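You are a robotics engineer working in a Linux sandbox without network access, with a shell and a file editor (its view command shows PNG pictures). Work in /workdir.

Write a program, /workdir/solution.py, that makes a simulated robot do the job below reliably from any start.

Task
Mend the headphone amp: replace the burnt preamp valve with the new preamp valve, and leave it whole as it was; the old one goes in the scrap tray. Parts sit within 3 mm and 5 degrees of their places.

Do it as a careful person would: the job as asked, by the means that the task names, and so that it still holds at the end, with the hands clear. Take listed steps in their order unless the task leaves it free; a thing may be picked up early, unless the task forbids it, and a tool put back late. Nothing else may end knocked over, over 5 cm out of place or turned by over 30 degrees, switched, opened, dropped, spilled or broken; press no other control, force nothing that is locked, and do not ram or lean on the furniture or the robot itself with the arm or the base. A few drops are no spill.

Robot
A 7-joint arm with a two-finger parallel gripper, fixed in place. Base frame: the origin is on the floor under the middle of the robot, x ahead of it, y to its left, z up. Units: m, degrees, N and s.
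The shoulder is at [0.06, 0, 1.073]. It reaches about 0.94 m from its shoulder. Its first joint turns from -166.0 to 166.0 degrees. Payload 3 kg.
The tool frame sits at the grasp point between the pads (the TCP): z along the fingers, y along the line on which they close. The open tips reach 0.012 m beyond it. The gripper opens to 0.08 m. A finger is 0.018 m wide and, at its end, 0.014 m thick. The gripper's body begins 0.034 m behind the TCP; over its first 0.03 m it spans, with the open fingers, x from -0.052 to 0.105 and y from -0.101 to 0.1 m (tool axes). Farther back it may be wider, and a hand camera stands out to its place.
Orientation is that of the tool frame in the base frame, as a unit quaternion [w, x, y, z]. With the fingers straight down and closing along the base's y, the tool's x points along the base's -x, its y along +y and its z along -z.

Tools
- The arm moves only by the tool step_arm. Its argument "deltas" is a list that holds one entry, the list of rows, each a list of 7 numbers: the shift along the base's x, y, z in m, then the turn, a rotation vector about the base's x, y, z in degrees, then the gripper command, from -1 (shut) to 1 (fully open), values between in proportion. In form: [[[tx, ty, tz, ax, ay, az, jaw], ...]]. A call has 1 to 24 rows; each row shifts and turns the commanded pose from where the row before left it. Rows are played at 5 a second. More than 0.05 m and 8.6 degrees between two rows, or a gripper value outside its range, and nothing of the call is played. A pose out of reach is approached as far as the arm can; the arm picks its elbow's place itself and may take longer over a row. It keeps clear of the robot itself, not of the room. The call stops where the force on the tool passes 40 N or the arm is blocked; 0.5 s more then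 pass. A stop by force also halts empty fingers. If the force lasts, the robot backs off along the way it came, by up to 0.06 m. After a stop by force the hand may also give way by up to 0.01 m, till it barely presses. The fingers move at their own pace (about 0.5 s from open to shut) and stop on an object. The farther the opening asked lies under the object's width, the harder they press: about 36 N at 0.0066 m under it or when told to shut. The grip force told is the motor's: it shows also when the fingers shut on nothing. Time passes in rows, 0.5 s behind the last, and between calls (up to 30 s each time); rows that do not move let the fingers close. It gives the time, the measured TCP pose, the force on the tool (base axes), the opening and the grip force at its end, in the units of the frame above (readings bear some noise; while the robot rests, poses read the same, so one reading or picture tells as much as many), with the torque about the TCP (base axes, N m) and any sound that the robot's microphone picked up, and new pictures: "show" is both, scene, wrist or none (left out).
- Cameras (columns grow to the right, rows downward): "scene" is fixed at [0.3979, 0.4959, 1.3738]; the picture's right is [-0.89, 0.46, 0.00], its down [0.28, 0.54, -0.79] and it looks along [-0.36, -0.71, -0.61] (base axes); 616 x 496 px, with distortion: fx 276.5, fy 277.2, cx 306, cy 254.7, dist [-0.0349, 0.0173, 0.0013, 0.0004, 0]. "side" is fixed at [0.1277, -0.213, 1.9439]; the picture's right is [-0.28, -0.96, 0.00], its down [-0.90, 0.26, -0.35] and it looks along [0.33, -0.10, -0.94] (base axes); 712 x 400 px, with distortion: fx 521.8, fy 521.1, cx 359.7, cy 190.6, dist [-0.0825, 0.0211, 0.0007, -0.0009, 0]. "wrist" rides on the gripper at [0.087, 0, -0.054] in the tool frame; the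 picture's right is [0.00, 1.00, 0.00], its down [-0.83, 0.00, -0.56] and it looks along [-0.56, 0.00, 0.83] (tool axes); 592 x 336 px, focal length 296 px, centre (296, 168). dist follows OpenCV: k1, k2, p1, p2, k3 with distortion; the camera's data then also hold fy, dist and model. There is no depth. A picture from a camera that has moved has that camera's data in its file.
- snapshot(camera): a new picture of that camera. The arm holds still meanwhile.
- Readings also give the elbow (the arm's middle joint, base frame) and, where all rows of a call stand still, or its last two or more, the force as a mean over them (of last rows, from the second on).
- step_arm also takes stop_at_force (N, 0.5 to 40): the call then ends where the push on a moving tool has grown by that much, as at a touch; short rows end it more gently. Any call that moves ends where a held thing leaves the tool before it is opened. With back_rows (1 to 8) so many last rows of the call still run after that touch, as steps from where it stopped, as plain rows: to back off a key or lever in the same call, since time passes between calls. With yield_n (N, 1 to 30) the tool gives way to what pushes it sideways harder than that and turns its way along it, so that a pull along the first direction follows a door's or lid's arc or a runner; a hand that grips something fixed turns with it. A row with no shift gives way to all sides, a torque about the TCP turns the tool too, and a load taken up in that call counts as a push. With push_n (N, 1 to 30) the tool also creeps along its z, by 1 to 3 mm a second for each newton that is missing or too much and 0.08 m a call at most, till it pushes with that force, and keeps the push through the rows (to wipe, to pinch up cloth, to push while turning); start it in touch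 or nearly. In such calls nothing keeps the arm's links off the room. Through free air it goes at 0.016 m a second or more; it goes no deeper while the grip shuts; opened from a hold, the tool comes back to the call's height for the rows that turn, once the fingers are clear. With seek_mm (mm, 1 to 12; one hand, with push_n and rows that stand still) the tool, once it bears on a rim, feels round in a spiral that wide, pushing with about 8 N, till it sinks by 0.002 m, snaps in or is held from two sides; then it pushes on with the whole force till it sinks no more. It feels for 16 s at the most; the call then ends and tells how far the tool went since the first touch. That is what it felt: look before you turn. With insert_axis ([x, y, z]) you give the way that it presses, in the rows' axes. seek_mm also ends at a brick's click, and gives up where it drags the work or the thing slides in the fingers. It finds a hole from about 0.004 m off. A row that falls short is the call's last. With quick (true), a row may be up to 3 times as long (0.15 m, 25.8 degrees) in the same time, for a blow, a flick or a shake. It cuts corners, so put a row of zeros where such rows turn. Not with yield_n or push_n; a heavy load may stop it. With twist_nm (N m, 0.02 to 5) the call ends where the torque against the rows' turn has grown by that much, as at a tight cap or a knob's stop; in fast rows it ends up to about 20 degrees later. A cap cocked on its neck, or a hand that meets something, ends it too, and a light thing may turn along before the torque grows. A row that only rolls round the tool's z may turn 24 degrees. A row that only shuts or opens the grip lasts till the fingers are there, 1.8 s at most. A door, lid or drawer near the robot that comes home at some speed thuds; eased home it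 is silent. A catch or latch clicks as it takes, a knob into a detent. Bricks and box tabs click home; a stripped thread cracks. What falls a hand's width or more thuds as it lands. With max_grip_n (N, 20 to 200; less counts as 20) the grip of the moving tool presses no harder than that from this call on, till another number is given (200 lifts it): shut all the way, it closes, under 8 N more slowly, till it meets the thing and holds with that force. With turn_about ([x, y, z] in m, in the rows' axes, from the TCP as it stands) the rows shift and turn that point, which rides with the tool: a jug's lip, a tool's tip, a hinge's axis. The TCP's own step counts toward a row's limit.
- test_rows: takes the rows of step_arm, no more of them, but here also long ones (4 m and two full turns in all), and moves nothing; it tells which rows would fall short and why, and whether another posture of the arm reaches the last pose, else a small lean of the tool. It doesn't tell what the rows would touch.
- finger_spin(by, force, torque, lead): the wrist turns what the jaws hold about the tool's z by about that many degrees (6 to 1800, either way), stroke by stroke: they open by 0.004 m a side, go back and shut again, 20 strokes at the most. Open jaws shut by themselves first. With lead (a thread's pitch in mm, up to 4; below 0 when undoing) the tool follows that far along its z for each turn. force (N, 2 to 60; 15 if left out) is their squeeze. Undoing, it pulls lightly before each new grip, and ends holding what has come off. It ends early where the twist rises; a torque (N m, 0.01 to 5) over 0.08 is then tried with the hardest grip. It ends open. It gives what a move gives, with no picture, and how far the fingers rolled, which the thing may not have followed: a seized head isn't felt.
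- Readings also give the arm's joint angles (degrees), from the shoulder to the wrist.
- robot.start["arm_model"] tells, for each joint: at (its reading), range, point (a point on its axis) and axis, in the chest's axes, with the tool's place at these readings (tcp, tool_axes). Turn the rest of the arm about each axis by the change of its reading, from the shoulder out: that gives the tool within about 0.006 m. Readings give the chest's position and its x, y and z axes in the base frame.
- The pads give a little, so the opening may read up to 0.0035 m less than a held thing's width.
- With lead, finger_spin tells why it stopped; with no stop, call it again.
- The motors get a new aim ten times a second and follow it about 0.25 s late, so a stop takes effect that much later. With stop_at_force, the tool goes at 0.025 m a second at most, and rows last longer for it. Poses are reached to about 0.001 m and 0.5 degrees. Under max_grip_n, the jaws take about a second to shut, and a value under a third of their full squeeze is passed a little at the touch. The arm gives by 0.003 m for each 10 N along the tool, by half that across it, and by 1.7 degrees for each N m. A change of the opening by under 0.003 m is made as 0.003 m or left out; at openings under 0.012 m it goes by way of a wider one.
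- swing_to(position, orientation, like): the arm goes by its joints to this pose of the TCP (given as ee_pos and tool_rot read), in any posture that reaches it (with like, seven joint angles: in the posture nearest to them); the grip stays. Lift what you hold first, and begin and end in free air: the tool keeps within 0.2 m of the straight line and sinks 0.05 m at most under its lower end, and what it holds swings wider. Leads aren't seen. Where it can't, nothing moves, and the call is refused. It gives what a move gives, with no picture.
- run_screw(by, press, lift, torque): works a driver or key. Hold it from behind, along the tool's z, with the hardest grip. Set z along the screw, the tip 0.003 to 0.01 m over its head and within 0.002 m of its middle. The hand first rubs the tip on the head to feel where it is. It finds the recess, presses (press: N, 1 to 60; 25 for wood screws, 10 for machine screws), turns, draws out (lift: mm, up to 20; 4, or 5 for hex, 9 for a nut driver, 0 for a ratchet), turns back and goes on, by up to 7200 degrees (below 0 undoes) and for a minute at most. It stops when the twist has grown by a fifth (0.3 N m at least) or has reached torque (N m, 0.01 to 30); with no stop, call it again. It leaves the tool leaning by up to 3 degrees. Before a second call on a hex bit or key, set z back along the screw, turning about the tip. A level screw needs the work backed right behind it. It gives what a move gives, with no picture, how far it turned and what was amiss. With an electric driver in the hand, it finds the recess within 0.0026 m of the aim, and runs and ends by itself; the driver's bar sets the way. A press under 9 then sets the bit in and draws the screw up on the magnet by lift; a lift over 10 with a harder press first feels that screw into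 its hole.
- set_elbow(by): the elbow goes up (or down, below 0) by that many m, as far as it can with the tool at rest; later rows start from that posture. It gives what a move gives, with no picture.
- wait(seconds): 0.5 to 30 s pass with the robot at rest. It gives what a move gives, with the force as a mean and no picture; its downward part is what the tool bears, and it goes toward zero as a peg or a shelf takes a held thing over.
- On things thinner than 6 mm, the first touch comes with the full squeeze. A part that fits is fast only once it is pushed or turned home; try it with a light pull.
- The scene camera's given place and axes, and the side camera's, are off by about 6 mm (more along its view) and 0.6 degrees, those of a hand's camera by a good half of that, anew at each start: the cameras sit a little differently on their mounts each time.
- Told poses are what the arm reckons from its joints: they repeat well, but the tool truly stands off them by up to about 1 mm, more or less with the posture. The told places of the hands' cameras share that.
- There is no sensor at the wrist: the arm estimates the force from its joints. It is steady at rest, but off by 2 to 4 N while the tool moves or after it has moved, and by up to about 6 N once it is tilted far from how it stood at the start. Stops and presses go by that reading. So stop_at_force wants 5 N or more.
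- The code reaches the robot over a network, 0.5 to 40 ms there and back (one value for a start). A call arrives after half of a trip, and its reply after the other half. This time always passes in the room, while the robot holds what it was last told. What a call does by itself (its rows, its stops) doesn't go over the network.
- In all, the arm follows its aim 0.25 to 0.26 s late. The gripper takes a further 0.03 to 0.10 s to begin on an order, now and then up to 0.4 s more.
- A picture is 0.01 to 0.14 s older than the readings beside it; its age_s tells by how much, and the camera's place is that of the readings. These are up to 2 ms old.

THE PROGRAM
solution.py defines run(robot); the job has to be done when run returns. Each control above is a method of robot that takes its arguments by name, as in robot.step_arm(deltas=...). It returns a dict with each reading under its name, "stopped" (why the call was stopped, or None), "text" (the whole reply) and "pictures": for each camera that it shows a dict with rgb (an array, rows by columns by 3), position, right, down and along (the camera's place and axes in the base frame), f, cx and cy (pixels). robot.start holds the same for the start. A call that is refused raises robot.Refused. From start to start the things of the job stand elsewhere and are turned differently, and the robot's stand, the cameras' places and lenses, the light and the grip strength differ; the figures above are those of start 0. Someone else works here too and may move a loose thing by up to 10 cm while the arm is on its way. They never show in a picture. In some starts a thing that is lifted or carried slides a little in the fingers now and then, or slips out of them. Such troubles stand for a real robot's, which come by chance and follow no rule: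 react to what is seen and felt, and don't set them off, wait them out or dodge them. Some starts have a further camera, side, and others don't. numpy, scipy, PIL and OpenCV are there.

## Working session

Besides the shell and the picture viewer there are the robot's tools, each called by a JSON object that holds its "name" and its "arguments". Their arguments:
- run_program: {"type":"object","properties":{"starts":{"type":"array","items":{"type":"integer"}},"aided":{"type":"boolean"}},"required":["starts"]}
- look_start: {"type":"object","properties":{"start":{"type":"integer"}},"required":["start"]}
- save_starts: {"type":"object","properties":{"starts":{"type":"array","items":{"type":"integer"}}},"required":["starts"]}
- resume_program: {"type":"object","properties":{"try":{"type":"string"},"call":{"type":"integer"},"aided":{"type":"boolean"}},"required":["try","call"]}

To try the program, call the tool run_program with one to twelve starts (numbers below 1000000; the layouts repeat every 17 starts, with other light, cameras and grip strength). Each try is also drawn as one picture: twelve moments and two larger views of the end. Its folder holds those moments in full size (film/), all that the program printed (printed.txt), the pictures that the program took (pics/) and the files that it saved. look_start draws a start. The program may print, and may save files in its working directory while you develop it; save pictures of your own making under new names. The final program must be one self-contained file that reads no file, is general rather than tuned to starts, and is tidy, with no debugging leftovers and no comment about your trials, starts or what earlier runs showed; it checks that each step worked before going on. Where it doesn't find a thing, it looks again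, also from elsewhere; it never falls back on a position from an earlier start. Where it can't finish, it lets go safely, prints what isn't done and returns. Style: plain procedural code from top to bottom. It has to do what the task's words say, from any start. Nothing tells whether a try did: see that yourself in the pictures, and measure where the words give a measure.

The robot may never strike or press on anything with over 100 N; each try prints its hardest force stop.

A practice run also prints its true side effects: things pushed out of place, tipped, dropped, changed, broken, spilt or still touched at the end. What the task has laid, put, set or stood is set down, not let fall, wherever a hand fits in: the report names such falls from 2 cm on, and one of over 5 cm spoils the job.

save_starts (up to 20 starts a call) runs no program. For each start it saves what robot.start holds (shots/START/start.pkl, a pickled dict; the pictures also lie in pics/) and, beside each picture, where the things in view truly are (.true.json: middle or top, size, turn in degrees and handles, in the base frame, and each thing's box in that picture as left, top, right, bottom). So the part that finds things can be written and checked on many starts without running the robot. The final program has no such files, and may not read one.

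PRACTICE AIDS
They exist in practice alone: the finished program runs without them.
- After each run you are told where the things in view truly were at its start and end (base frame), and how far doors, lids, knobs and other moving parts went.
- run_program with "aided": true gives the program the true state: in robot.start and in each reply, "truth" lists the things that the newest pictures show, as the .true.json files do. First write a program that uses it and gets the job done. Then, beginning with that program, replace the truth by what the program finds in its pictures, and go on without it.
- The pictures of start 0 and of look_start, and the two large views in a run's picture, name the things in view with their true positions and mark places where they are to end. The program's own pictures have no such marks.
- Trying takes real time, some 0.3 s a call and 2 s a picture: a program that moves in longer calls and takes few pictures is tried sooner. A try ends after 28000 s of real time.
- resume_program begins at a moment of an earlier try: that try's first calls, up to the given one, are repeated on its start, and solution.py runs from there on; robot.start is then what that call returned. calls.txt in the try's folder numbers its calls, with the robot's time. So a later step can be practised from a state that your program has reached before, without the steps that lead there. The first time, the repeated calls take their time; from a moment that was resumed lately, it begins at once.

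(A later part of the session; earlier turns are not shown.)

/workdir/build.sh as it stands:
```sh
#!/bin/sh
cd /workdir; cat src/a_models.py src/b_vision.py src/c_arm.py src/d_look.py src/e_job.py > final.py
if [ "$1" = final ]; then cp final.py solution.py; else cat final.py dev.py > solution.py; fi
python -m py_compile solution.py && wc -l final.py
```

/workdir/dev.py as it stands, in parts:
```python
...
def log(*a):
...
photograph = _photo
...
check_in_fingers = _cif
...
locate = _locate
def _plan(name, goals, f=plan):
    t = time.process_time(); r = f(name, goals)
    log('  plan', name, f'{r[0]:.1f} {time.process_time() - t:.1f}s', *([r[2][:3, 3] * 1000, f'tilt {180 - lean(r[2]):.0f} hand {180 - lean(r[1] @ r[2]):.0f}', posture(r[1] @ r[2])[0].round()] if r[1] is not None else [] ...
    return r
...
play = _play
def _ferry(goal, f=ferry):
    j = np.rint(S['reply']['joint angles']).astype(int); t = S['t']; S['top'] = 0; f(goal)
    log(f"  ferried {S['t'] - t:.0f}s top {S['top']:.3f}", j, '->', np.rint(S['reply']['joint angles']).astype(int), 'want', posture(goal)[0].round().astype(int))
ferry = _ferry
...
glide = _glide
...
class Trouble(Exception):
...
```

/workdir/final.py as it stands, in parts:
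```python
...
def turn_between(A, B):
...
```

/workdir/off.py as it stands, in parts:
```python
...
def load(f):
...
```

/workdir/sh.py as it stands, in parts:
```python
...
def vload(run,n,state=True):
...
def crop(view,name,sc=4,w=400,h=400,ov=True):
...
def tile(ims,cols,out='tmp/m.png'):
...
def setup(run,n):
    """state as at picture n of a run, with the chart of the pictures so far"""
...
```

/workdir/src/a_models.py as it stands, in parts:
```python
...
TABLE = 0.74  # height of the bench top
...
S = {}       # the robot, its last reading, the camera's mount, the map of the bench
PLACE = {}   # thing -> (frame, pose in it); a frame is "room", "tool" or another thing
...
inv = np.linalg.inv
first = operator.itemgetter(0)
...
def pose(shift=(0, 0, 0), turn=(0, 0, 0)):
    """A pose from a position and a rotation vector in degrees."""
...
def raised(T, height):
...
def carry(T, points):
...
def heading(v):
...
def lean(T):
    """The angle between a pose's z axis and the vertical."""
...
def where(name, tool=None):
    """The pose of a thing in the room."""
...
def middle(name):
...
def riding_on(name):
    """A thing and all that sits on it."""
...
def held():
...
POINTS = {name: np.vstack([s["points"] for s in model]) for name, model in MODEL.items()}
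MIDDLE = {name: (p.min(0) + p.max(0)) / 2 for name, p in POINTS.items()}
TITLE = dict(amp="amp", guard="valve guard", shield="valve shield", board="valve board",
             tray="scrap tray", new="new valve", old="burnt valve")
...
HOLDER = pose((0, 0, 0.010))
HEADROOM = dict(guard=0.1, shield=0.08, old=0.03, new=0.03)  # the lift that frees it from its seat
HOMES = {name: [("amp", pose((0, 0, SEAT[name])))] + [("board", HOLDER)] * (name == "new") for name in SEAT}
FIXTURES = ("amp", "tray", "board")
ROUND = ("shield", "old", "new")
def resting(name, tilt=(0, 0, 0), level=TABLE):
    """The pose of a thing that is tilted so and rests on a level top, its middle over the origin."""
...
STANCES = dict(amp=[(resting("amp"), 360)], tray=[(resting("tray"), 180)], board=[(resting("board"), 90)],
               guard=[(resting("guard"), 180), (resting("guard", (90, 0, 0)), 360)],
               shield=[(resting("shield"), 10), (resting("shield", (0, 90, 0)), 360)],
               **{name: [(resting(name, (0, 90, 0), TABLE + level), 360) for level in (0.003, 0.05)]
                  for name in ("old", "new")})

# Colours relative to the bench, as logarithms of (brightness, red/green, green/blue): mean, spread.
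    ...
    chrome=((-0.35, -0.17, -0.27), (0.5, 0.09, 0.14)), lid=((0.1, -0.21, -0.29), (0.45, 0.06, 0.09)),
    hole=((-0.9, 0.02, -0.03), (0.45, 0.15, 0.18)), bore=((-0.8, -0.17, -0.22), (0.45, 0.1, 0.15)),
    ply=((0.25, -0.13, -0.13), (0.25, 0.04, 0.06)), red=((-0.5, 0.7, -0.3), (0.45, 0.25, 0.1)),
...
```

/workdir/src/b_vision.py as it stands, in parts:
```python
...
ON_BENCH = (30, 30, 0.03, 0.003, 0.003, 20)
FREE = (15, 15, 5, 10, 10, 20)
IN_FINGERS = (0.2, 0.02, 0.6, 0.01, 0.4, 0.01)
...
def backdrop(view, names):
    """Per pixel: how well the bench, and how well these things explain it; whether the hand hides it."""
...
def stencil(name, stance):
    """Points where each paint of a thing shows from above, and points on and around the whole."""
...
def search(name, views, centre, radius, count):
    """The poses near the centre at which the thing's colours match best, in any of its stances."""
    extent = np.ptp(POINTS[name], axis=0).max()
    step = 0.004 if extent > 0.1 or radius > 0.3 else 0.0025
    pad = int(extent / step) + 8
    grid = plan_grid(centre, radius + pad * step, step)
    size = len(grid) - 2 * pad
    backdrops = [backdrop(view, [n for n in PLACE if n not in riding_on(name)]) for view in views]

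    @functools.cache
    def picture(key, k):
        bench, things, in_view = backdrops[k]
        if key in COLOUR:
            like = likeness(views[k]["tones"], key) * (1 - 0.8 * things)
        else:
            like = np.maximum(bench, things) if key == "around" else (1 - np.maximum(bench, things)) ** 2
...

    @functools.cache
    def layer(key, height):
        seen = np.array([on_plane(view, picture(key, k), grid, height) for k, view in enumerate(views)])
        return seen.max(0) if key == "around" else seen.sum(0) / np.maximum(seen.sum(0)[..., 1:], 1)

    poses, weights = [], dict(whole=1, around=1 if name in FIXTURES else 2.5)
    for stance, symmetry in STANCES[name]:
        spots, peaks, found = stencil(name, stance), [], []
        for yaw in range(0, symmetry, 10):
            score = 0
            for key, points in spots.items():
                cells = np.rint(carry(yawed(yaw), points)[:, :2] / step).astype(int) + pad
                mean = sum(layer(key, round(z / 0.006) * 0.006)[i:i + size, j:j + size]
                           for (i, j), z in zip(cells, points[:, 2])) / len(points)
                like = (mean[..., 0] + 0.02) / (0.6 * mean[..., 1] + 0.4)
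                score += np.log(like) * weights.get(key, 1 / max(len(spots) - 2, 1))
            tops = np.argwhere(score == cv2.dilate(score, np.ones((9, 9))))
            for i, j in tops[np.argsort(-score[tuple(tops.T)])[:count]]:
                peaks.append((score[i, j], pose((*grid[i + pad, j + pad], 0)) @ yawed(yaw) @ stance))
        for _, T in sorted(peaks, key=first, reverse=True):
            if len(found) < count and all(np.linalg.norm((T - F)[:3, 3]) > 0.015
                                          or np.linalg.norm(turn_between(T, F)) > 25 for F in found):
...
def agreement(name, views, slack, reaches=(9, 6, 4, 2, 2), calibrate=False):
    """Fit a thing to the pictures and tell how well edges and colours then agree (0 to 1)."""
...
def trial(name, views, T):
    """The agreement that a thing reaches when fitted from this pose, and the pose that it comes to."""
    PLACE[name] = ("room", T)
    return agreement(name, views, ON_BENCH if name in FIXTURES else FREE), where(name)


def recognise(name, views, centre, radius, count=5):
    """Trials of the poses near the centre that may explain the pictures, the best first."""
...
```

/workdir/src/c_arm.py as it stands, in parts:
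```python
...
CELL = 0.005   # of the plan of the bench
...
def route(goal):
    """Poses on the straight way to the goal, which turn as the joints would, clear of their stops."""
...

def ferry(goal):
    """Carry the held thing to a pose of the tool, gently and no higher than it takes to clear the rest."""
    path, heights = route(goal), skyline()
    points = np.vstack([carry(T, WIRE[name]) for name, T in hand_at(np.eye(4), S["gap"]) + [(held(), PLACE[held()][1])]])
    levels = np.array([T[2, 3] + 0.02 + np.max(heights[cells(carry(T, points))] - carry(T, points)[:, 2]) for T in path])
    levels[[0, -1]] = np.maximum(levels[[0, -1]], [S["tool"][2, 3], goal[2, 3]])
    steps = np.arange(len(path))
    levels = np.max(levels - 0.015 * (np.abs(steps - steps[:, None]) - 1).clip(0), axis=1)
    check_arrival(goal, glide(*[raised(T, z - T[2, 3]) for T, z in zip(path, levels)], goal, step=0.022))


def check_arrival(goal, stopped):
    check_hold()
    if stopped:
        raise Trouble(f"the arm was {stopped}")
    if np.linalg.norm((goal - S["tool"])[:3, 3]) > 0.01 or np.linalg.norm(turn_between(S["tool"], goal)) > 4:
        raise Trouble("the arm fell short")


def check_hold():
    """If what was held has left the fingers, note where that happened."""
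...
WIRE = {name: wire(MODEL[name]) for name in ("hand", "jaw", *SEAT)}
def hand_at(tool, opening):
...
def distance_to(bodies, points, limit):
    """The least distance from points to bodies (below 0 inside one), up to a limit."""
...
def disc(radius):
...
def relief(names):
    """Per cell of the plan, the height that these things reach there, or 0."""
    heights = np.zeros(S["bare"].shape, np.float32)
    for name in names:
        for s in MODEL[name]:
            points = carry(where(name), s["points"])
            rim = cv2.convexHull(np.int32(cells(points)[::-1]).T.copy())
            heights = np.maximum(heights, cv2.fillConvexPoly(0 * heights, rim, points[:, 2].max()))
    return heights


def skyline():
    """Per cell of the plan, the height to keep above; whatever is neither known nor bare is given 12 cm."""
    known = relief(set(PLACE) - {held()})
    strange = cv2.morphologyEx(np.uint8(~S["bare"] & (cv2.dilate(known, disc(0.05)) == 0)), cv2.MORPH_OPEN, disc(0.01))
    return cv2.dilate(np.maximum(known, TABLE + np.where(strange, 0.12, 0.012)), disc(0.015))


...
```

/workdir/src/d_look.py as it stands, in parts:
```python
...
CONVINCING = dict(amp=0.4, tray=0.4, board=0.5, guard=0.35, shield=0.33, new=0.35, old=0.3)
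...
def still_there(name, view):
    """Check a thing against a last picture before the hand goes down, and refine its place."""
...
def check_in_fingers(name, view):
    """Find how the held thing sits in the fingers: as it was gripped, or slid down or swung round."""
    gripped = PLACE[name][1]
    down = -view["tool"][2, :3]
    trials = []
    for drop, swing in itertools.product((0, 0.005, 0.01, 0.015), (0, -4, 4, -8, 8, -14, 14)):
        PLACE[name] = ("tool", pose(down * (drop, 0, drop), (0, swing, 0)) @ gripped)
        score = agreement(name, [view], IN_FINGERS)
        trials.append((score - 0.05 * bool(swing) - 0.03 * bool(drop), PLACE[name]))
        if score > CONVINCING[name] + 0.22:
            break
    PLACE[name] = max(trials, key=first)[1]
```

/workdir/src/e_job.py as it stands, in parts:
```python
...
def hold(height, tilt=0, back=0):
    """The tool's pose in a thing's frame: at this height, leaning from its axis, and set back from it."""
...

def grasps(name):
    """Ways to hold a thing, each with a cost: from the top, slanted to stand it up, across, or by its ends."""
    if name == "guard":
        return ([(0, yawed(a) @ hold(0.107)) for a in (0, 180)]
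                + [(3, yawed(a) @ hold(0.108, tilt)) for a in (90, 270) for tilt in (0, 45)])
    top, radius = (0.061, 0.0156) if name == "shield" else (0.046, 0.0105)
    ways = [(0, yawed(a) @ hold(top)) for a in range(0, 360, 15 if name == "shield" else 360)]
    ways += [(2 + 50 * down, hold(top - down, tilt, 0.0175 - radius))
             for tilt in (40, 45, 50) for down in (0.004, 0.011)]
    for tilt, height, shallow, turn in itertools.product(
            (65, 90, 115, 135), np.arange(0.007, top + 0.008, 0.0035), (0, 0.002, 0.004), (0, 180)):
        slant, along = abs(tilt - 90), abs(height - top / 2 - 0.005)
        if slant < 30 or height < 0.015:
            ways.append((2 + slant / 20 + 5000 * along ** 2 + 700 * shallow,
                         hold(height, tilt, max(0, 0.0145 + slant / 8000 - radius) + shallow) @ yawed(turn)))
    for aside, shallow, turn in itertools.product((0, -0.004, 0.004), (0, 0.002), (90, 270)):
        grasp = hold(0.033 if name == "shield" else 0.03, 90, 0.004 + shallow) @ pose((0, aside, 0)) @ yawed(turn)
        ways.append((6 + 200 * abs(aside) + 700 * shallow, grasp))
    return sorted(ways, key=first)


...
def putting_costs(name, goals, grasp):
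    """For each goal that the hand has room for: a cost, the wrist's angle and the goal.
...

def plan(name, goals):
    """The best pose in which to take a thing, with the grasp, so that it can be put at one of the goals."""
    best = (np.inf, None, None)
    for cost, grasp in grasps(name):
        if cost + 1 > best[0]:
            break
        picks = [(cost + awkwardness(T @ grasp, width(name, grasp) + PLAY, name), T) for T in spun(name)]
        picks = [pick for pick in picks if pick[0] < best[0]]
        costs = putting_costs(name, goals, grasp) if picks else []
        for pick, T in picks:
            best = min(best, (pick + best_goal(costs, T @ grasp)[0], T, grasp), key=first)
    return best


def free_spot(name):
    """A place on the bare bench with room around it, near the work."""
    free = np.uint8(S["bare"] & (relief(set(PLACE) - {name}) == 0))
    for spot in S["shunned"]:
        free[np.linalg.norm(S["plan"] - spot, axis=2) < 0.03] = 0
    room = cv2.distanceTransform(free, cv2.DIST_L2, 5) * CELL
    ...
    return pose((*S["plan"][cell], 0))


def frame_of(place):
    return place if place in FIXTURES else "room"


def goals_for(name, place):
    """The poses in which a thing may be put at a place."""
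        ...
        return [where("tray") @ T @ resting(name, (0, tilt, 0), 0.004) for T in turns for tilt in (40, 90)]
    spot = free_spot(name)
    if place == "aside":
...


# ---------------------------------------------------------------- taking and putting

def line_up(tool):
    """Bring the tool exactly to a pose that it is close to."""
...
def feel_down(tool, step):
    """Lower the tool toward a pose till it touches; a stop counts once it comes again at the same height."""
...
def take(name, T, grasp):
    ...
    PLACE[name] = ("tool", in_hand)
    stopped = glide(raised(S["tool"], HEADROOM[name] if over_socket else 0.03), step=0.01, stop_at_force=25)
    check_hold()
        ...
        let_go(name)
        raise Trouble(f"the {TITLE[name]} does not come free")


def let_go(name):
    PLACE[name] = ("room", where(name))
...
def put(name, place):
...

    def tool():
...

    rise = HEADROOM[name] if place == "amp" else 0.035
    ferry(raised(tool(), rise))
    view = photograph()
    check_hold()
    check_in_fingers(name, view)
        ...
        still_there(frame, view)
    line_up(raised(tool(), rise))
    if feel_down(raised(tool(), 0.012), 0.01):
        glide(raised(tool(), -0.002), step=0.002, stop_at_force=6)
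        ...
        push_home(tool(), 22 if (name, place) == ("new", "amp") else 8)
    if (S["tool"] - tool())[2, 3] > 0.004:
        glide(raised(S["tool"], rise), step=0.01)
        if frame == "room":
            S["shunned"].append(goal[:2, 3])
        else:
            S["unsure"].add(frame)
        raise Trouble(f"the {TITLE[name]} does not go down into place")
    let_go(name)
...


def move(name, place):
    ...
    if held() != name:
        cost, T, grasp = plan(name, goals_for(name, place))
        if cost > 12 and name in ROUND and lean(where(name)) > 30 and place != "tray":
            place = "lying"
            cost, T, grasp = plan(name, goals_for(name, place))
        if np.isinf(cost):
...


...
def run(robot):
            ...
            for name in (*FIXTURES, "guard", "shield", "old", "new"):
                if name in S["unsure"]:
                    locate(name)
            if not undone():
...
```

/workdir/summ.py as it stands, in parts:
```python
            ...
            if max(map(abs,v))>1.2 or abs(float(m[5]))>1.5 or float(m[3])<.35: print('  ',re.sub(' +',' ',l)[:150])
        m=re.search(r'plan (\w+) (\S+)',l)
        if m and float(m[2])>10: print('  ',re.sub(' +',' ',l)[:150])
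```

```bash
cd /workdir && python - <<'EOF'
def sub(path, old, new):
    path='/workdir/src/'+path
    s=open(path).read(); assert s.count(old)==1, (path, old); open(path,'w').write(s.replace(old,new))
sub('a_models.py','''HEADROOM = dict(guard=0.1, shield=0.08, old=0.03, new=0.03)  # the lift that frees it from its seat''',
'''HEADROOM = dict(guard=0.072, shield=0.072, old=0.016, new=0.016)  # the lift that frees it to the front''')
sub('a_models.py','''               shield=[(resting("shield"), 10), (resting("shield", (0, 90, 0)), 360)],
               **{name: [(resting(name, (0, 90, 0), TABLE + level), 360) for level in (0.003, 0.05)]
                  for name in ("old", "new")})
''','''               **{name: [(resting(name, (0, tilt, 0), TABLE + level), 360 if tilt else 10)
                         for tilt in (0, 90) for level in (0.002, 0.05)] for name in ROUND})
STANCES["shield"].append((resting("shield", (0, 180, 0)), 10))
''')
sub('a_models.py','''bore=((-0.8, -0.17, -0.22), (0.45, 0.1, 0.15))''','''bore=((-0.95, -0.1, -0.13), (0.5, 0.13, 0.17))''')
sub('b_vision.py','''        spots, peaks, found = stencil(name, stance), [], []
''','''        spots, peaks, found = stencil(name, stance), [], []
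        buried = ground > carry(stance, MIDDLE[name])[2]
''')
sub('b_vision.py','''            score = 0
            for key, points in spots.items():
                cells = np.rint''','''            score = -99.0 * buried
            for key, points in spots.items():
                offsets = np.rint''')
sub('b_vision.py','for (i, j), z in zip(cells, points[:, 2]))','for (i, j), z in zip(offsets, points[:, 2]))')
sub('b_vision.py','''    backdrops = [backdrop(''','''    ground = relief(set(FIXTURES) - {name})[cells(grid[pad:-pad, pad:-pad].reshape(-1, 2))].reshape(size, size)
    backdrops = [backdrop(''')
sub('b_vision.py','''    return agreement(name, views, ON_BENCH if name in FIXTURES else FREE), where(name)
''','''    score = agreement(name, views, ON_BENCH if name in FIXTURES else FREE)
    buried = distance_to([(n, where(n)) for n in FIXTURES if n != name], middle(name)[None], 0) < 0
    return (0 if buried or middle(name)[2] < TABLE + 0.005 else score), where(name)
''')
sub('c_arm.py','np.zeros(S["bare"].shape, np.float32)','np.zeros(S["plan"].shape[:2], np.float32)')
s=open('/workdir/src/c_arm.py').read()
a=s.index('def ferry(goal):'); b=s.index('def check_arrival')
s=s[:a]+'''def ferry(goal, over_deck=False):
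    """Carry the held thing to over a pose of the tool, gently and no higher than it takes to clear the rest.

    The way between the socket and the amp's front is level, and is known to clear the amp.
    """
    path = route(goal)
    heights = skyline([held()] + riding_on("amp") * over_deck)
    points = np.vstack([carry(T, WIRE[name]) for name, T in hand_at(S["tool"], S["gap"]) + [(held(), where(held()))]])
    swept = [carry(T @ inv(S["tool"]), points) for T in path]
    lifts = np.array([0.02 + np.max(heights[cells(p)] - p[:, 2]) for p in swept]).clip(0 if over_deck else None)
    lifts[[0, -1]] = lifts[[0, -1]].clip(0)
    levels, steps = lifts + [T[2, 3] for T in path], np.arange(len(path))
    levels = np.max(levels - 0.015 * (np.abs(steps - steps[:, None]) - 1).clip(0), axis=1)
    path = [raised(T, z - T[2, 3]) for T, z in zip(path, levels)]
    check_arrival(path[-1], glide(*path, step=0.022))


'''+s[b:]
open('/workdir/src/c_arm.py','w').write(s)
sub('c_arm.py','''def skyline():''','''def skyline(apart_from):''')
sub('c_arm.py','''    known = relief(set(PLACE) - {held()})
    strange = cv2.morphologyEx(np.uint8(~S["bare"] & (cv2.dilate(known, disc(0.05)) == 0)), cv2.MORPH_OPEN, disc(0.01))
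    return cv2.dilate(np.maximum(known, TABLE + np.where(strange, 0.12, 0.012)), disc(0.015))
''','''    unknown = cv2.dilate(relief(PLACE), disc(0.06)) == 0
    strange = cv2.morphologyEx(np.uint8(unknown & ~S["bare"]), cv2.MORPH_OPEN, disc(0.01))
    heights = np.maximum(relief(set(PLACE) - set(apart_from)), TABLE + np.where(strange, 0.12, 0.012))
    return cv2.dilate(heights, disc(0.015))
''')
s=open('/workdir/src/e_job.py').read()
a=s.index('def free_spot(name):'); b=s.index('def frame_of')
s=s[:a]+'''def porch(T):
    """A pose over the socket, drawn out level to just beyond the amp's front."""
    return pose(where("amp")[:3, :3] @ (0, -0.085, 0)) @ T


def free_spots(name):
    """Places on the bare bench with room around them, those near the thing and within the work first."""
    def apart(point):
        return np.linalg.norm(S["plan"] - point[:2], axis=2)

    free = S["bare"] & (relief(set(PLACE) - {name}) == 0)
    for spot in S["shunned"] + [porch(where("amp"))[:3, 3]]:
        free &= apart(spot) > 0.02
    room = cv2.distanceTransform(np.uint8(free), cv2.DIST_L2, 5) * CELL
    spokes = np.moveaxis(S["plan"] - S["shoulder"][:2], 2, 0)
    bearings = [heading(middle(fixture) - S["shoulder"]) for fixture in FIXTURES]
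    outside = np.abs(heading(spokes) - heading(spokes).clip(min(bearings), max(bearings)))
    merit = (np.minimum(room, 0.14 if name == "guard" else 0.1) - 0.02 * outside
             - 0.7 * np.abs(np.hypot(*spokes) - 0.57).clip(0.11) - 0.12 * apart(middle(name)))
    merit[room < np.ptp(POINTS[name], axis=0).max() / 2 + 0.015] = -np.inf
    while merit.max() > -0.4:
        spot = S["plan"][np.unravel_index(merit.argmax(), merit.shape)]
        merit[apart(spot) < 0.04] = -np.inf
        yield pose((*spot, 0))


'''+s[b:]
a=s.index('    spot = free_spot(name)'); b=s.index('\n\n# ---------------------------------------------------------------- taking')
s=s[:a]+'''    stance = resting(name, (0, 90 * (place == "lying"), 0))
    next_grasp = hold(0.042, 45, 0.007) if place == "lying" else grasps(name)[0][1]
    for spot in free_spots(name):
        costs = putting_costs(name, [spot @ T @ stance for T in turns], next_grasp)
        least = min(map(first, costs), default=np.inf)
        if least < (7 if place == "lying" else 3):
            return [goal for cost, _, goal in costs if place == "aside" or cost < least + 1]
    raise Trouble("there is no free place on the bench")
'''+s[b:]
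open('/workdir/src/e_job.py','w').write(s)
sub('e_job.py','''        raise Trouble(f"the {TITLE[name]} does not come free")
''','''        raise Trouble(f"the {TITLE[name]} does not come free")
    if over_socket:
        ferry(porch(S["tool"]), over_deck=True)
''')
sub('e_job.py','''HEADROOM[name] if over_socket else 0.03)''','''HEADROOM[name] if over_socket else 0.02)''')
sub('e_job.py','''    ferry(raised(tool(), rise))
    view = photograph()
''','''    if place == "amp" and np.linalg.norm((tool() - S["tool"])[:2, 3]) > 0.02:
        ferry(porch(raised(tool(), rise)))
        view = photograph()
        check_hold()
        check_in_fingers(name, view)
        still_there(frame, view)
    ferry(raised(tool(), rise), over_deck=place == "amp")
    view = photograph()
''')
sub('e_job.py','''    line_up(raised(tool(), rise))
    if feel_down(raised(tool(), 0.012), 0.01):''','''    line_up(raised(tool(), max(rise, (S["tool"] - tool())[2, 3])))
    if feel_down(raised(tool(), 0.012), 0.01):''')
s=open('/workdir/dev.py').read()
s=s.replace("def _ferry(goal, f=ferry):","def _ferry(goal, over_deck=False, f=ferry):").replace("S['top'] = 0; f(goal)","S['top'] = 0; f(goal, over_deck)")
open('/workdir/dev.py','w').write(s)
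EOF
./build.sh; cat > t5.py <<'EOF'
exec(open('sh.py').read())
import time
for run,ks,nm in (('014_start5',(28,29,30),'shield'),('013_start12',(43,44,45),'shield'),('014_start4',(49,50,51),'old')):
    vs=setup('runs/'+run,ks[-1])[-3:]; t=time.time()
    r=recognise(nm,vs,middle(nm),.16); print([(round(s,2),*(carry(T,MIDDLE[nm])*1000).round().astype(int).tolist(),round(lean(T))) for s,T in r[:4]],time.time()-t)
    PLACE[nm]=('room',r[0][1]); c,T,g=plan(nm,goals_for(nm,'tray' if nm=='old' else 'aside')); print(c)
setup('runs/014_start6',33); print(where('guard')[:3,3]); print([T[:2,3].round(2).tolist() for T in free_spots('shield')][:6]); print(plan('shield',goals_for('shield','aside'))[0], goals_for('shield','aside')[0][:3,3])
ims=[]
for run,k in (('013_start16',19),('014_start6',23),('013_start12',24),('012_start15',19)):
    v=vload('runs/'+run,k); ims.append(crop(v,'new',4,450,450)); 
    check_in_fingers('new',v); ims.append(crop(v,'new',4,450,450))
tile(ims,4)
EOF
OMP_NUM_THREADS=1 python t5.py
```

```text
1280 final.py
[(0.65, 630, -337, 773, 0), (0.65, 630, -337, 773, 0), (0.65, 630, -337, 773, 0), (0.65, 630, -337, 773, 0)] 2.933227300643921
3.1070943388432344
[(0.68, 575, 35, 773, 0), (0.68, 575, 35, 773, 0), (0.68, 575, 35, 773, 0), (0.67, 575, 35, 773, 0)] 2.8378310203552246
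2.7767908446917264
[(0.37, 591, -367, 767, 0), (0.37, 591, -367, 767, 0), (0.37, 591, -367, 767, 1), (0.36, 591, -367, 767, 1)] 2.167555332183838
4.188545164721072
[ 0.42 -0.26  0.74]
[[0.7, -0.24], [0.5, -0.12], [0.48, -0.08], [0.52, -0.26], [0.54, -0.22], [0.74, -0.24]]
2.270106517131664 [ 0.7  -0.24  0.74]
```

View /workdir/tmp/m.png

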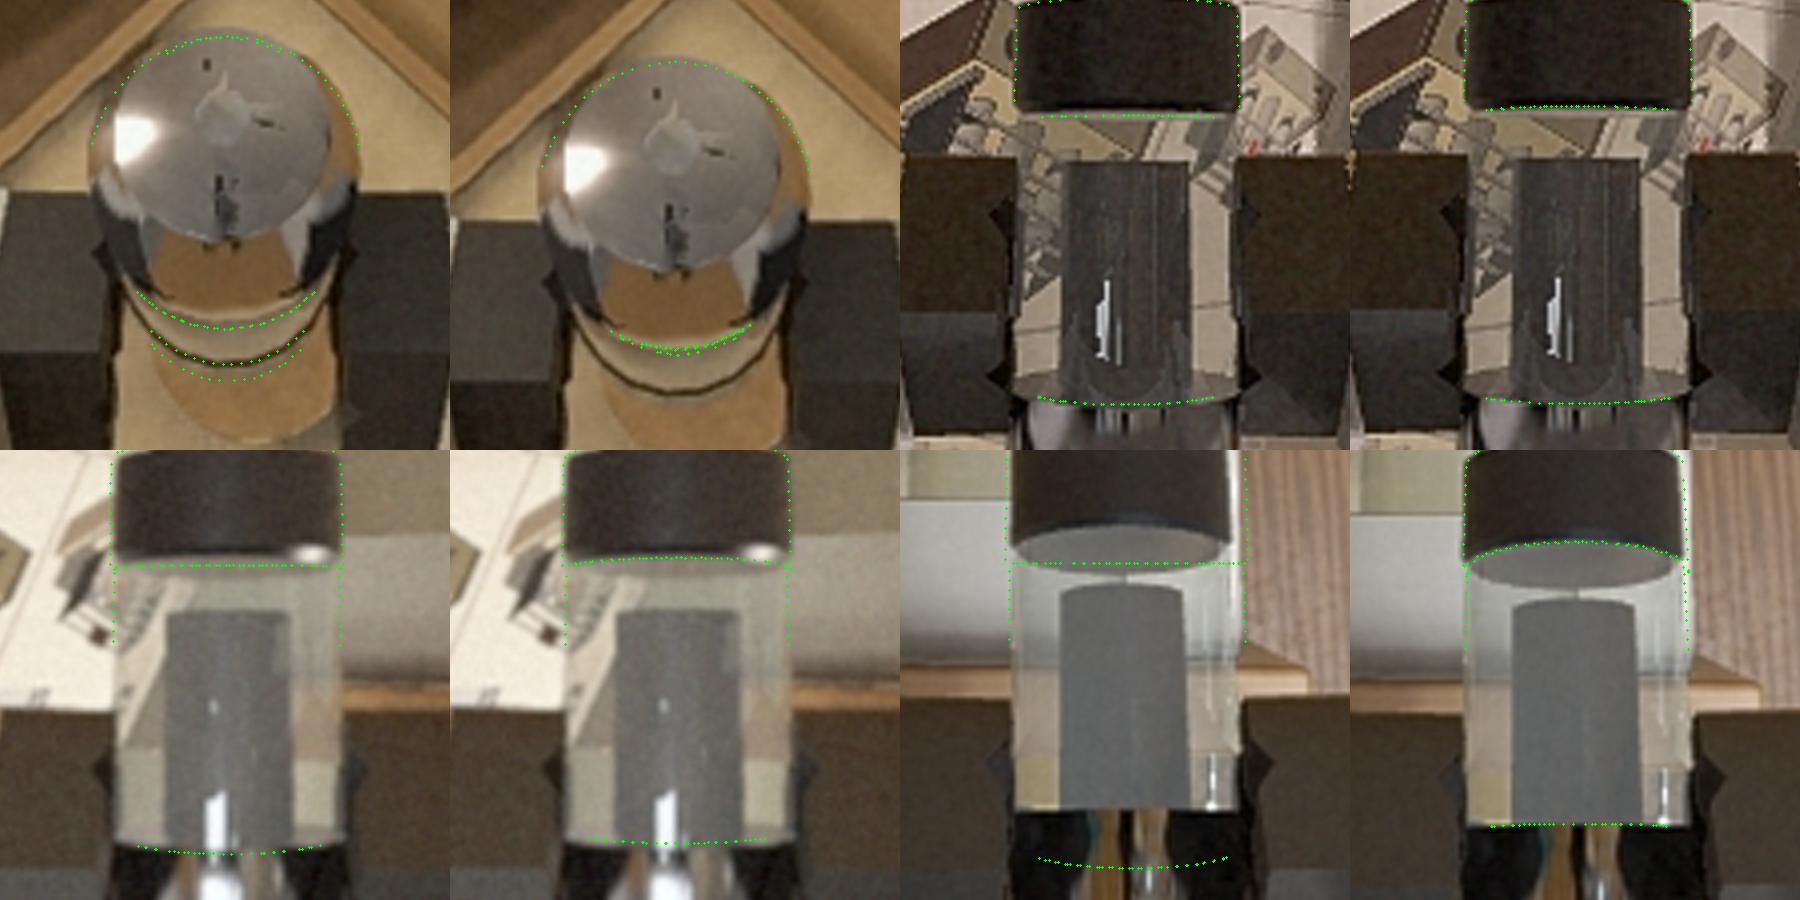

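```bash
cd /workdir && cat > t8.py <<'EOF'
exec(open('sh.py').read())
import glob,re,pickle
TN=dict(guard='valve guard', shield='valve shield', new='new preamp valve', old='burnt preamp valve')
out=[]
for d in sorted(glob.glob('runs/01[1-9]_*')):
    for m in re.finditer(r'in hand (\w+) (\d+) ',open(d+'/log.txt').read()):
        name,k=m[1],int(m[2]); v=vload(d,k)
        tr=[t for t in v['truth'] or [] if t['name']==TN[name]]
        if not tr: continue
        gripped=PLACE[name][1]; down=-v['tool'][2,:3]; res=[]
        def rec(sc,drop,swing):
            T=where(name,v['tool']); e=(carry(T,(0,0,dict(guard=.0555,shield=.033).get(name,.030)))-tr[0]['centre'])*1000
            D=PLACE[name][1]@inv(gripped)
            res.append(dict(sc=sc,drop=drop,swing=swing,err=e,dl=lean(T)-tr[0]['tilt'],shift=D[:3,3]*1000,turn=turn_between(np.eye(4),D)[1]))
        rec(agreement(name,[v],(.001,)*6,(2,)),-1,0)
        for drop,swing in itertools.product((0,.005,.01,.015),(0,-4,4,-8,8,-14,14)):
            PLACE[name]=('tool',pose(down*(drop,0,drop),(0,swing,0))@gripped)
            rec(agreement(name,[v],IN_FINGERS),drop,swing)
        out.append(dict(run=d,k=k,name=name,down=down,res=res,tilt=180-lean(inv(gripped))))
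pickle.dump(out,open('tmp/inhand.pkl','wb')); print(len(out))
EOF
OMP_NUM_THREADS=1 timeout 570 python t8.py; cat > t9.py <<'EOF'
import pickle,numpy as np
np.set_printoptions(precision=1,suppress=True,linewidth=170)
out=pickle.load(open('tmp/inhand.pkl','rb'))
def bad(r): return max(np.linalg.norm(r['err'][:2]),abs(r['err'][2])/2,abs(r['dl'])/1.5)
f=lambda r:f"{r['sc']:.2f} e{r['err']} dl{r['dl']:.0f} s{r['shift'][[0,2]]} t{r['turn']:.0f}"
for o in out:
    R=o['res']; b=max(R[1:],key=lambda r:r['sc'])
    if max(bad(R[0]),bad(R[1]),bad(b))>1.7: print(o['run'][5:],o['k'],o['name'],round(o['tilt']),'| prior',f"{R[0]['sc']:.2f} {bad(R[0]):.1f}",'| first',f"{R[1]['sc']:.2f} {bad(R[1]):.1f} t{R[1]['turn']:.0f}",'| best',f(b),f'{bad(b):.1f}')
EOF
python t9.py
```

```text
114
011_start0 19 new 65 | prior 0.27 1.7 | first 0.36 0.8 t-0 | best 0.43 e[-0.5 -1.2 -8.5] dl7 s[-9.   4.9] t8 4.8
011_start1 19 new 65 | prior 0.33 0.4 | first 0.36 0.5 t-0 | best 0.60 e[ 0.5 -1.  -3.7] dl5 s[-4.6  1.6] t4 3.0
011_start2 19 new 115 | prior 0.60 0.7 | first 0.67 0.6 t0 | best 0.70 e[ 0.2  0.3 -3.9] dl13 s[2.  6.9] t14 8.5
012_start13 32 new 40 | prior 0.72 2.2 | first 0.75 2.3 t0 | best 0.75 e[-1.1 -2.1  0.1] dl-2 s[ 0.1 -0. ] t0 2.3
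012_start15 19 new 45 | prior 0.16 8.9 | first 0.23 9.3 t-0 | best 0.54 e[-0.1 -4.   0. ] dl1 s[0.4 3.6] t-14 4.0
012_start15 24 guard 0 | prior 0.52 1.3 | first 0.52 1.2 t-0 | best 0.52 e[-0.9  6.1  0.5] dl0 s[6.8 0.3] t0 6.2
012_start15 28 old 0 | prior 0.28 2.3 | first 0.61 0.9 t-1 | best 0.62 e[ 0.1 -1.1  1.2] dl-2 s[0.1 2.7] t-3 1.1
012_start15 43 guard 0 | prior 0.09 4.6 | first 0.18 10.3 t-2 | best 0.57 e[-0.7 -1.   0.3] dl1 s[0.5 8.9] t-1 1.3
013_start12 19 new 90 | prior 0.43 1.5 | first 0.58 1.3 t-0 | best 0.67 e[-0.7 -0.6  1.3] dl-4 s[-0.4  0.2] t-4 2.9
013_start12 24 new 45 | prior 0.33 2.5 | first 0.42 2.4 t-0 | best 0.57 e[ 0.3 -1.2 -0.1] dl0 s[0.  0.6] t-4 1.2
013_start12 29 guard 0 | prior 0.08 3.3 | first 0.52 0.5 t-0 | best 0.56 e[-6.2  3.   0.2] dl0 s[6.6 6.4] t1 6.9
013_start13 32 new 40 | prior 0.71 1.9 | first 0.74 1.9 t0 | best 0.74 e[-0.8 -1.8 -0. ] dl-1 s[0.1 0.1] t0 1.9
013_start14 33 old 1 | prior 0.45 0.9 | first 0.49 0.8 t-0 | best 0.51 e[ 0.6  0.4 -8.2] dl4 s[-6.6  5.6] t4 4.1
013_start16 19 new 65 | prior 0.16 0.8 | first 0.35 0.7 t0 | best 0.51 e[0.1 1.8 2.2] dl7 s[0.5 2.5] t8 4.5
014_start6 23 new 40 | prior 0.53 0.5 | first 0.57 0.6 t-0 | best 0.65 e[-2.1 -2.1  0.4] dl2 s[ 2.6 -1.7] t-3 3.0
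```

```bash
cd /workdir && python - <<'EOF'
def sub(path, old, new):
    path='/workdir/src/'+path
    s=open(path).read(); assert s.count(old)==1, (path, old); open(path,'w').write(s.replace(old,new))
sub('d_look.py','''        trials.append((score - 0.05 * bool(swing) - 0.03 * bool(drop), PLACE[name]))
        if score > CONVINCING[name] + 0.22:
            break
''','''        trials.append((score - 0.1 * bool(trials) - 0.003 * abs(swing) - 3 * drop, PLACE[name]))
        if trials[0][0] > 0.55:
            break
''')
sub('e_job.py','''def grasps(name):
    """Ways to hold a thing, each with a cost: from the top, slanted to stand it up, across, or by its ends."""
''','''def grasps(name, place):
    """Ways to hold a thing, the easiest first, each with a cost.

    It is taken from the top, or slanted to stand it up; just to lay it down, also across or by its ends.
    """
''')
sub('e_job.py','''    for tilt, height, shallow, turn in''','''    if place not in ("lying", "tray"):
        return sorted(ways, key=first)
    for tilt, height, shallow, turn in''')
sub('e_job.py','''def plan(name, goals):
    """The best pose in which to take a thing, with the grasp, so that it can be put at one of the goals."""
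    best = (np.inf, None, None)
    for cost, grasp in grasps(name):
        if cost + 1 > best[0]:''','''def plan(name, place):
    """The cost, the thing's pose and the grasp of the best way to take it so that it can be put at a place."""
    best, goals = (np.inf, None, None), goals_for(name, place)
    for cost, grasp in grasps(name, place):
        if cost + 2 > best[0]:''')
sub('e_job.py','grasps(name)[0][1]','grasps(name, place)[0][1]')
sub('e_job.py','''plan(name, goals_for(name, place))
        if cost > 12 and name in ROUND and lean(where(name)) > 30 and place != "tray":
            place = "lying"
            cost, T, grasp = plan(name, goals_for(name, place))''','''plan(name, place)
        if cost > 13 and name in ROUND and (np.isinf(cost) or place != "tray"):
            place = "lying"
            cost, T, grasp = plan(name, place)''')
sub('e_job.py','''    if (S["tool"] - tool())[2, 3] > 0.004:
        glide(raised(S["tool"], rise), step=0.01)
        if frame == "room":
            S["shunned"].append(goal[:2, 3])
        else:
            S["unsure"].add(frame)
''','''    if (S["tool"] - tool())[2, 3] > (0.004 if place in ("amp", "board") else 0.01):
        glide(raised(S["tool"], rise), step=0.01)
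        if frame == "room":
            S["shunned"].append(goal[:2, 3])
        else:
            S["unsure"].add(frame)
            S["bound for"] = "lying" if name in ("old", "new") else "aside"
''')
sub('e_job.py','''                if name in S["unsure"]:
''','''                if name in S["unsure"] and (not held() or name == S["bound for"]):
''')
s=open('/workdir/dev.py').read()
s=s.replace("def _plan(name, goals, f=plan):","def _plan(name, place, f=plan):").replace("r = f(name, goals)","r = f(name, place)").replace("log('  plan', name, ","log('  plan', name, place, ")
open('/workdir/dev.py','w').write(s)
s=open('/workdir/summ.py').read().replace(r"plan (\w+) (\S+)",r"plan (\w+) \w+ (\S+)")
open('/workdir/summ.py','w').write(s)
EOF
./build.sh; echo "DROP.update(guard=.8, shield=1, old=.8, new=.7)" >> solution.py
```

```text
1286 final.py
```

{"name": "run_program", "arguments": {"starts": [4,5,6,9], "aided": true}}

```text
start 4: the program ran to its end; ended at 739 s after 411 calls; force stops 0; side effects: none; picture: runs/015_start4/film.png
truly, at the start (base frame, m): headphone amp middle [0.595, -0.452, 0.786], turned -155.0 degrees; valve shield middle [0.587, -0.433, 0.823], turned -155.0 degrees; valve guard middle [0.587, -0.433, 0.845], turned -155.0 degrees; power valve middle [0.634, -0.411, 0.829], turned -155.0 degrees; power valve middle [0.54, -0.456, 0.829], turned -155.0 degrees; new preamp valve middle [0.546, -0.18, 0.75], turned -102.0 degrees; burnt preamp valve middle [0.587, -0.433, 0.821], turned -155.0 degrees; scrap tray inside top [0.61, 0.04, 0.744], turned -80.0 degrees; scrap tray middle [0.61, 0.04, 0.752], turned -80.0 degrees; valve board middle [0.58, -0.09, 0.749], turned -90.0 degrees
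truly, at the end (base frame, m): headphone amp middle [0.595, -0.452, 0.786], turned -155.0 degrees; valve shield middle [0.587, -0.434, 0.823], turned -104.0 degrees; valve guard middle [0.516, -0.371, 0.789], turned -151.0 degrees; power valve middle [0.634, -0.411, 0.829], turned -155.0 degrees; power valve middle [0.54, -0.456, 0.829], turned -155.0 degrees; new preamp valve middle [0.587, -0.433, 0.821], turned -4.0 degrees; burnt preamp valve middle [0.614, 0.027, 0.754], turned -172.0 degrees; scrap tray inside top [0.61, 0.04, 0.744], turned -80.0 degrees; valve board middle [0.58, -0.09, 0.749], turned -90.0 degrees; scrap tray middle [0.61, 0.04, 0.752], turned -80.0 degrees
truly, parts that move: kitchen scale tare button slides from 0 (shut) to 2 (open) mm: -0 at the start, -0 to -0 on the way, -0 at the end; heated propagator lamp switch turns from 0 (shut) to 48 (open) degrees: -0 at the start, -0 to -0 on the way, -0 at the end; toaster browning dial turns from 0 (shut) to 250 (open) degrees: 100 at the start, 100 to 100 on the way, 100 at the end; toaster cancel button slides from 0 (shut) to 2 (open) mm: -0 at the start, -0 to -0 on the way, -0 at the end; toaster lever slides from 0 (shut) to 76 (open) mm: -0 at the start, -0 to -0 on the way, -0 at the end
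Looking again: the valve shield slipped out of the fingers.
Looking again: the burnt valve slipped out of the fingers.
Looking again: the valve shield slipped out of the fingers.
Looking again: the valve guard slipped out of the fingers.
Looking again: there is no safe place to look from.
Looking again: there is no safe place to look from.
Looking again: there is no safe place to look from.
Looking again: there is no safe place to look from.
Looking again: there is no safe place to look from.
CRASH ^^^
  File "solution.py", line 1388, in __init__
    if S['nt'] > 4 + S.get('drops', 0) or S['t'] > 1000 + 200 * S.get('drops', 0): raise RuntimeError('too many')
                                                                                   ^^^^^^^^^^^^^^^^^^^^^^^^^^^^^^
RuntimeError: too many

start 5: the program ran to its end; ended at 395 s after 228 calls; force stops 0; side effects: none; picture: runs/015_start5/film.png
truly, at the start (base frame, m): headphone amp middle [0.494, -0.399, 0.786], turned -36.0 degrees; valve shield middle [0.482, -0.416, 0.823], turned -36.0 degrees; valve guard middle [0.482, -0.416, 0.845], turned -36.0 degrees; power valve middle [0.44, -0.386, 0.829], turned -36.0 degrees; power valve middle [0.524, -0.446, 0.829], turned -36.0 degrees; new preamp valve middle [0.551, -0.029, 0.759], turned -1.0 degrees; burnt preamp valve middle [0.482, -0.416, 0.821], turned -36.0 degrees; scrap tray inside top [0.549, 0.099, 0.744], turned -104.0 degrees; valve board middle [0.596, -0.04, 0.749], turned -84.0 degrees
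truly, at the end (base frame, m): headphone amp middle [0.494, -0.399, 0.786], turned -36.0 degrees; valve shield middle [0.33, -0.619, 0.756], turned -37.0 degrees; valve guard middle [0.615, -0.226, 0.795], turned 0.0 degrees; power valve middle [0.44, -0.386, 0.829], turned -36.0 degrees; power valve middle [0.524, -0.446, 0.829], turned -36.0 degrees; new preamp valve middle [0.596, -0.04, 0.78], turned 168.0 degrees; burnt preamp valve middle [0.482, -0.416, 0.821], turned -36.0 degrees; scrap tray inside top [0.549, 0.099, 0.744], turned -104.0 degrees; amplifier leaflet middle [0.922, 0.106, 0.873], turned -93.0 degrees; toaster browning dial middle [0.772, 0.55, 0.918], turned to 100.0 degrees (shut 0.0, open 250.0); toaster lever middle [0.881, 0.58, 1.006], slid to -0.0 (shut 0.0, open 0.076); toaster middle [0.912, 0.58, 0.975], turned -90.0 degrees; scrap tray middle [0.549, 0.099, 0.752], turned -104.0 degrees; kitchen scale tare button middle [0.544, 0.495, 0.899], slid to -0.0 (shut 0.0, open 0.002); kitchen scale middle [0.63, 0.55, 0.889], turned -90.0 degrees; valve board middle [0.596, -0.04, 0.749], turned -84.0 degrees
truly, parts that move: kitchen scale tare button slides from 0 (shut) to 2 (open) mm: -0 at the start, -0 to -0 on the way, -0 at the end; heated propagator warmth selector turns from 0 (shut) to 150 (open) degrees: 0 at the start, 0 to 0 on the way, 0 at the end; toaster browning dial turns from 0 (shut) to 250 (open) degrees: 100 at the start, 100 to 100 on the way, 100 at the end; toaster lever slides from 0 (shut) to 76 (open) mm: -0 at the start, -0 to -0 on the way, -0 at the end
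Looking again: the valve shield slipped out of the fingers.
Looking again: the hand has no room to take the valve shield.
Looking again: the hand has no room to take the valve shield.
Looking again: the hand has no room to take the valve shield.
Looking again: the hand has no room to take the valve shield.
CRASH ^^^
  File "solution.py", line 1388, in __init__
    if S['nt'] > 4 + S.get('drops', 0) or S['t'] > 1000 + 200 * S.get('drops', 0): raise RuntimeError('too many')
                                                                                   ^^^^^^^^^^^^^^^^^^^^^^^^^^^^^^
RuntimeError: too many

start 6: the program ran to its end; ended at 201 s after 101 calls; force stops 5, the hardest at 43 N; side effects: none; picture: runs/015_start6/film.png
truly, at the start (base frame, m): headphone amp middle [0.582, -0.383, 0.786], turned -119.0 degrees; valve shield middle [0.564, -0.373, 0.823], turned -119.0 degrees; valve guard middle [0.564, -0.373, 0.845], turned -119.0 degrees; power valve middle [0.589, -0.328, 0.829], turned -119.0 degrees; power valve middle [0.538, -0.419, 0.829], turned -119.0 degrees; new preamp valve middle [0.625, -0.117, 0.756], turned 72.0 degrees; burnt preamp valve middle [0.564, -0.373, 0.821], turned -119.0 degrees; scrap tray inside top [0.619, -0.004, 0.744], turned -82.0 degrees
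truly, at the end (base frame, m): headphone amp middle [0.582, -0.383, 0.786], turned -119.0 degrees; valve shield middle [0.564, -0.373, 0.823], turned -119.0 degrees; valve guard middle [0.564, -0.373, 0.845], turned -120.0 degrees; power valve middle [0.589, -0.328, 0.829], turned -119.0 degrees; power valve middle [0.538, -0.419, 0.829], turned -119.0 degrees; new preamp valve middle [0.499, -0.181, 0.75], turned 77.0 degrees; burnt preamp valve middle [0.564, -0.373, 0.821], turned -119.0 degrees; scrap tray inside top [0.619, -0.004, 0.744], turned -82.0 degrees; valve board middle [0.624, -0.143, 0.749], turned -88.0 degrees; scrap tray middle [0.619, -0.004, 0.752], turned -82.0 degrees; lantern glass board middle [0.635, 0.055, 0.5], turned -90.0 degrees; amplifier leaflet middle [0.906, 0.006, 0.873], turned -90.0 degrees
truly, parts that move: kitchen scale tare button slides from 0 (shut) to 2 (open) mm: -0 at the start, -0 to -0 on the way, -0 at the end; toaster browning dial turns from 0 (shut) to 250 (open) degrees: 100 at the start, 100 to 100 on the way, 100 at the end
Looking again: the new valve slipped out of the fingers.
Looking again: the arm was stopped in row 7: the force on the tool passed its limit at 40 N (the readings are from after the stop); the commanded pose is now the measured one.
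Looking again: the arm was stopped in row 7: the force on the tool passed its limit at 40 N (the readings are from after the stop); the commanded pose is now the measured one.
Looking again: the arm was stopped in row 7: the force on the tool passed its limit at 40 N (the readings are from after the stop); the commanded pose is now the measured one.
Looking again: the arm was stopped in row 7: the force on the tool passed its limit at 43 N (the readings are from after the stop); the commanded pose is now the measured one.
CRASH ^^^
  File "solution.py", line 1388, in __init__
    if S['nt'] > 4 + S.get('drops', 0) or S['t'] > 1000 + 200 * S.get('drops', 0): raise RuntimeError('too many')
                                                                                   ^^^^^^^^^^^^^^^^^^^^^^^^^^^^^^
RuntimeError: too many

start 9: the program ran to its end; ended at 1104 s after 575 calls; force stops 0; side effects: none; picture: runs/015_start9/film.png
truly, at the start (base frame, m): headphone amp middle [0.74, -0.006, 0.786], turned -11.0 degrees; valve shield middle [0.737, -0.026, 0.823], turned -11.0 degrees; valve guard middle [0.737, -0.026, 0.845], turned -11.0 degrees; power valve middle [0.686, -0.016, 0.829], turned -11.0 degrees; power valve middle [0.788, -0.035, 0.829], turned -11.0 degrees; new preamp valve middle [0.581, 0.34, 0.756], turned 132.0 degrees; scrap tray inside top [0.505, 0.424, 0.744], turned -35.0 degrees
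truly, at the end (base frame, m): headphone amp middle [0.74, -0.006, 0.786], turned -11.0 degrees; valve shield middle [0.716, 0.175, 0.773], turned 2.0 degrees; valve guard middle [0.521, 0.145, 0.795], turned 45.0 degrees; power valve middle [0.686, -0.016, 0.829], turned -11.0 degrees; power valve middle [0.788, -0.035, 0.829], turned -11.0 degrees; new preamp valve middle [0.606, 0.329, 0.78], turned -97.0 degrees; burnt preamp valve middle [0.773, -0.004, 0.8], turned -75.0 degrees; scrap tray inside top [0.505, 0.424, 0.744], turned -35.0 degrees; valve board middle [0.606, 0.33, 0.749], turned -48.0 degrees; teal band t-shirt middle [1.085, 0.207, 0.772], its own corners (two of the hem, then the upper outer ends) [[1.032, 0.147, 0.741], [1.077, 0.204, 0.741], [1.189, 0.172, 0.741], [0.991, 0.222, 0.741]], the middle of its top edge [1.16, 0.25, 0.745], 21% lying open
truly, parts that move: kitchen scale tare button slides from 0 (shut) to 2 (open) mm: -0 at the start, -0 to -0 on the way, -0 at the end; heated propagator lamp switch turns from 0 (shut) to 48 (open) degrees: -0 at the start, -0 to -0 on the way, -0 at the end; heated propagator warmth selector turns from 0 (shut) to 150 (open) degrees: 0 at the start, 0 to 0 on the way, 0 at the end; toaster browning dial turns from 0 (shut) to 250 (open) degrees: 100 at the start, 100 to 100 on the way, 100 at the end; toaster cancel button slides from 0 (shut) to 2 (open) mm: -0 at the start, -0 to -0 on the way, -0 at the end; toaster lever slides from 0 (shut) to 76 (open) mm: -0 at the start, -0 to -0 on the way, -0 at the end
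Looking again: the new valve slipped out of the fingers.
Looking again: the valve guard slipped out of the fingers.
Looking again: the valve guard is not to be found.
Looking again: the valve guard is not to be found.
Looking again: the fingers met something on the way to the valve guard.
Looking again: the fingers met something on the way to the valve guard.
Looking again: the valve shield slipped out of the fingers.
Looking again: the burnt valve slipped out of the fingers.
CRASH ^^^
  File "solution.py", line 1388, in __init__
    if S['nt'] > 4 + S.get('drops', 0) or S['t'] > 1000 + 200 * S.get('drops', 0): raise RuntimeError('too many')
                                                                                   ^^^^^^^^^^^^^^^^^^^^^^^^^^^^^^
RuntimeError: too many
```

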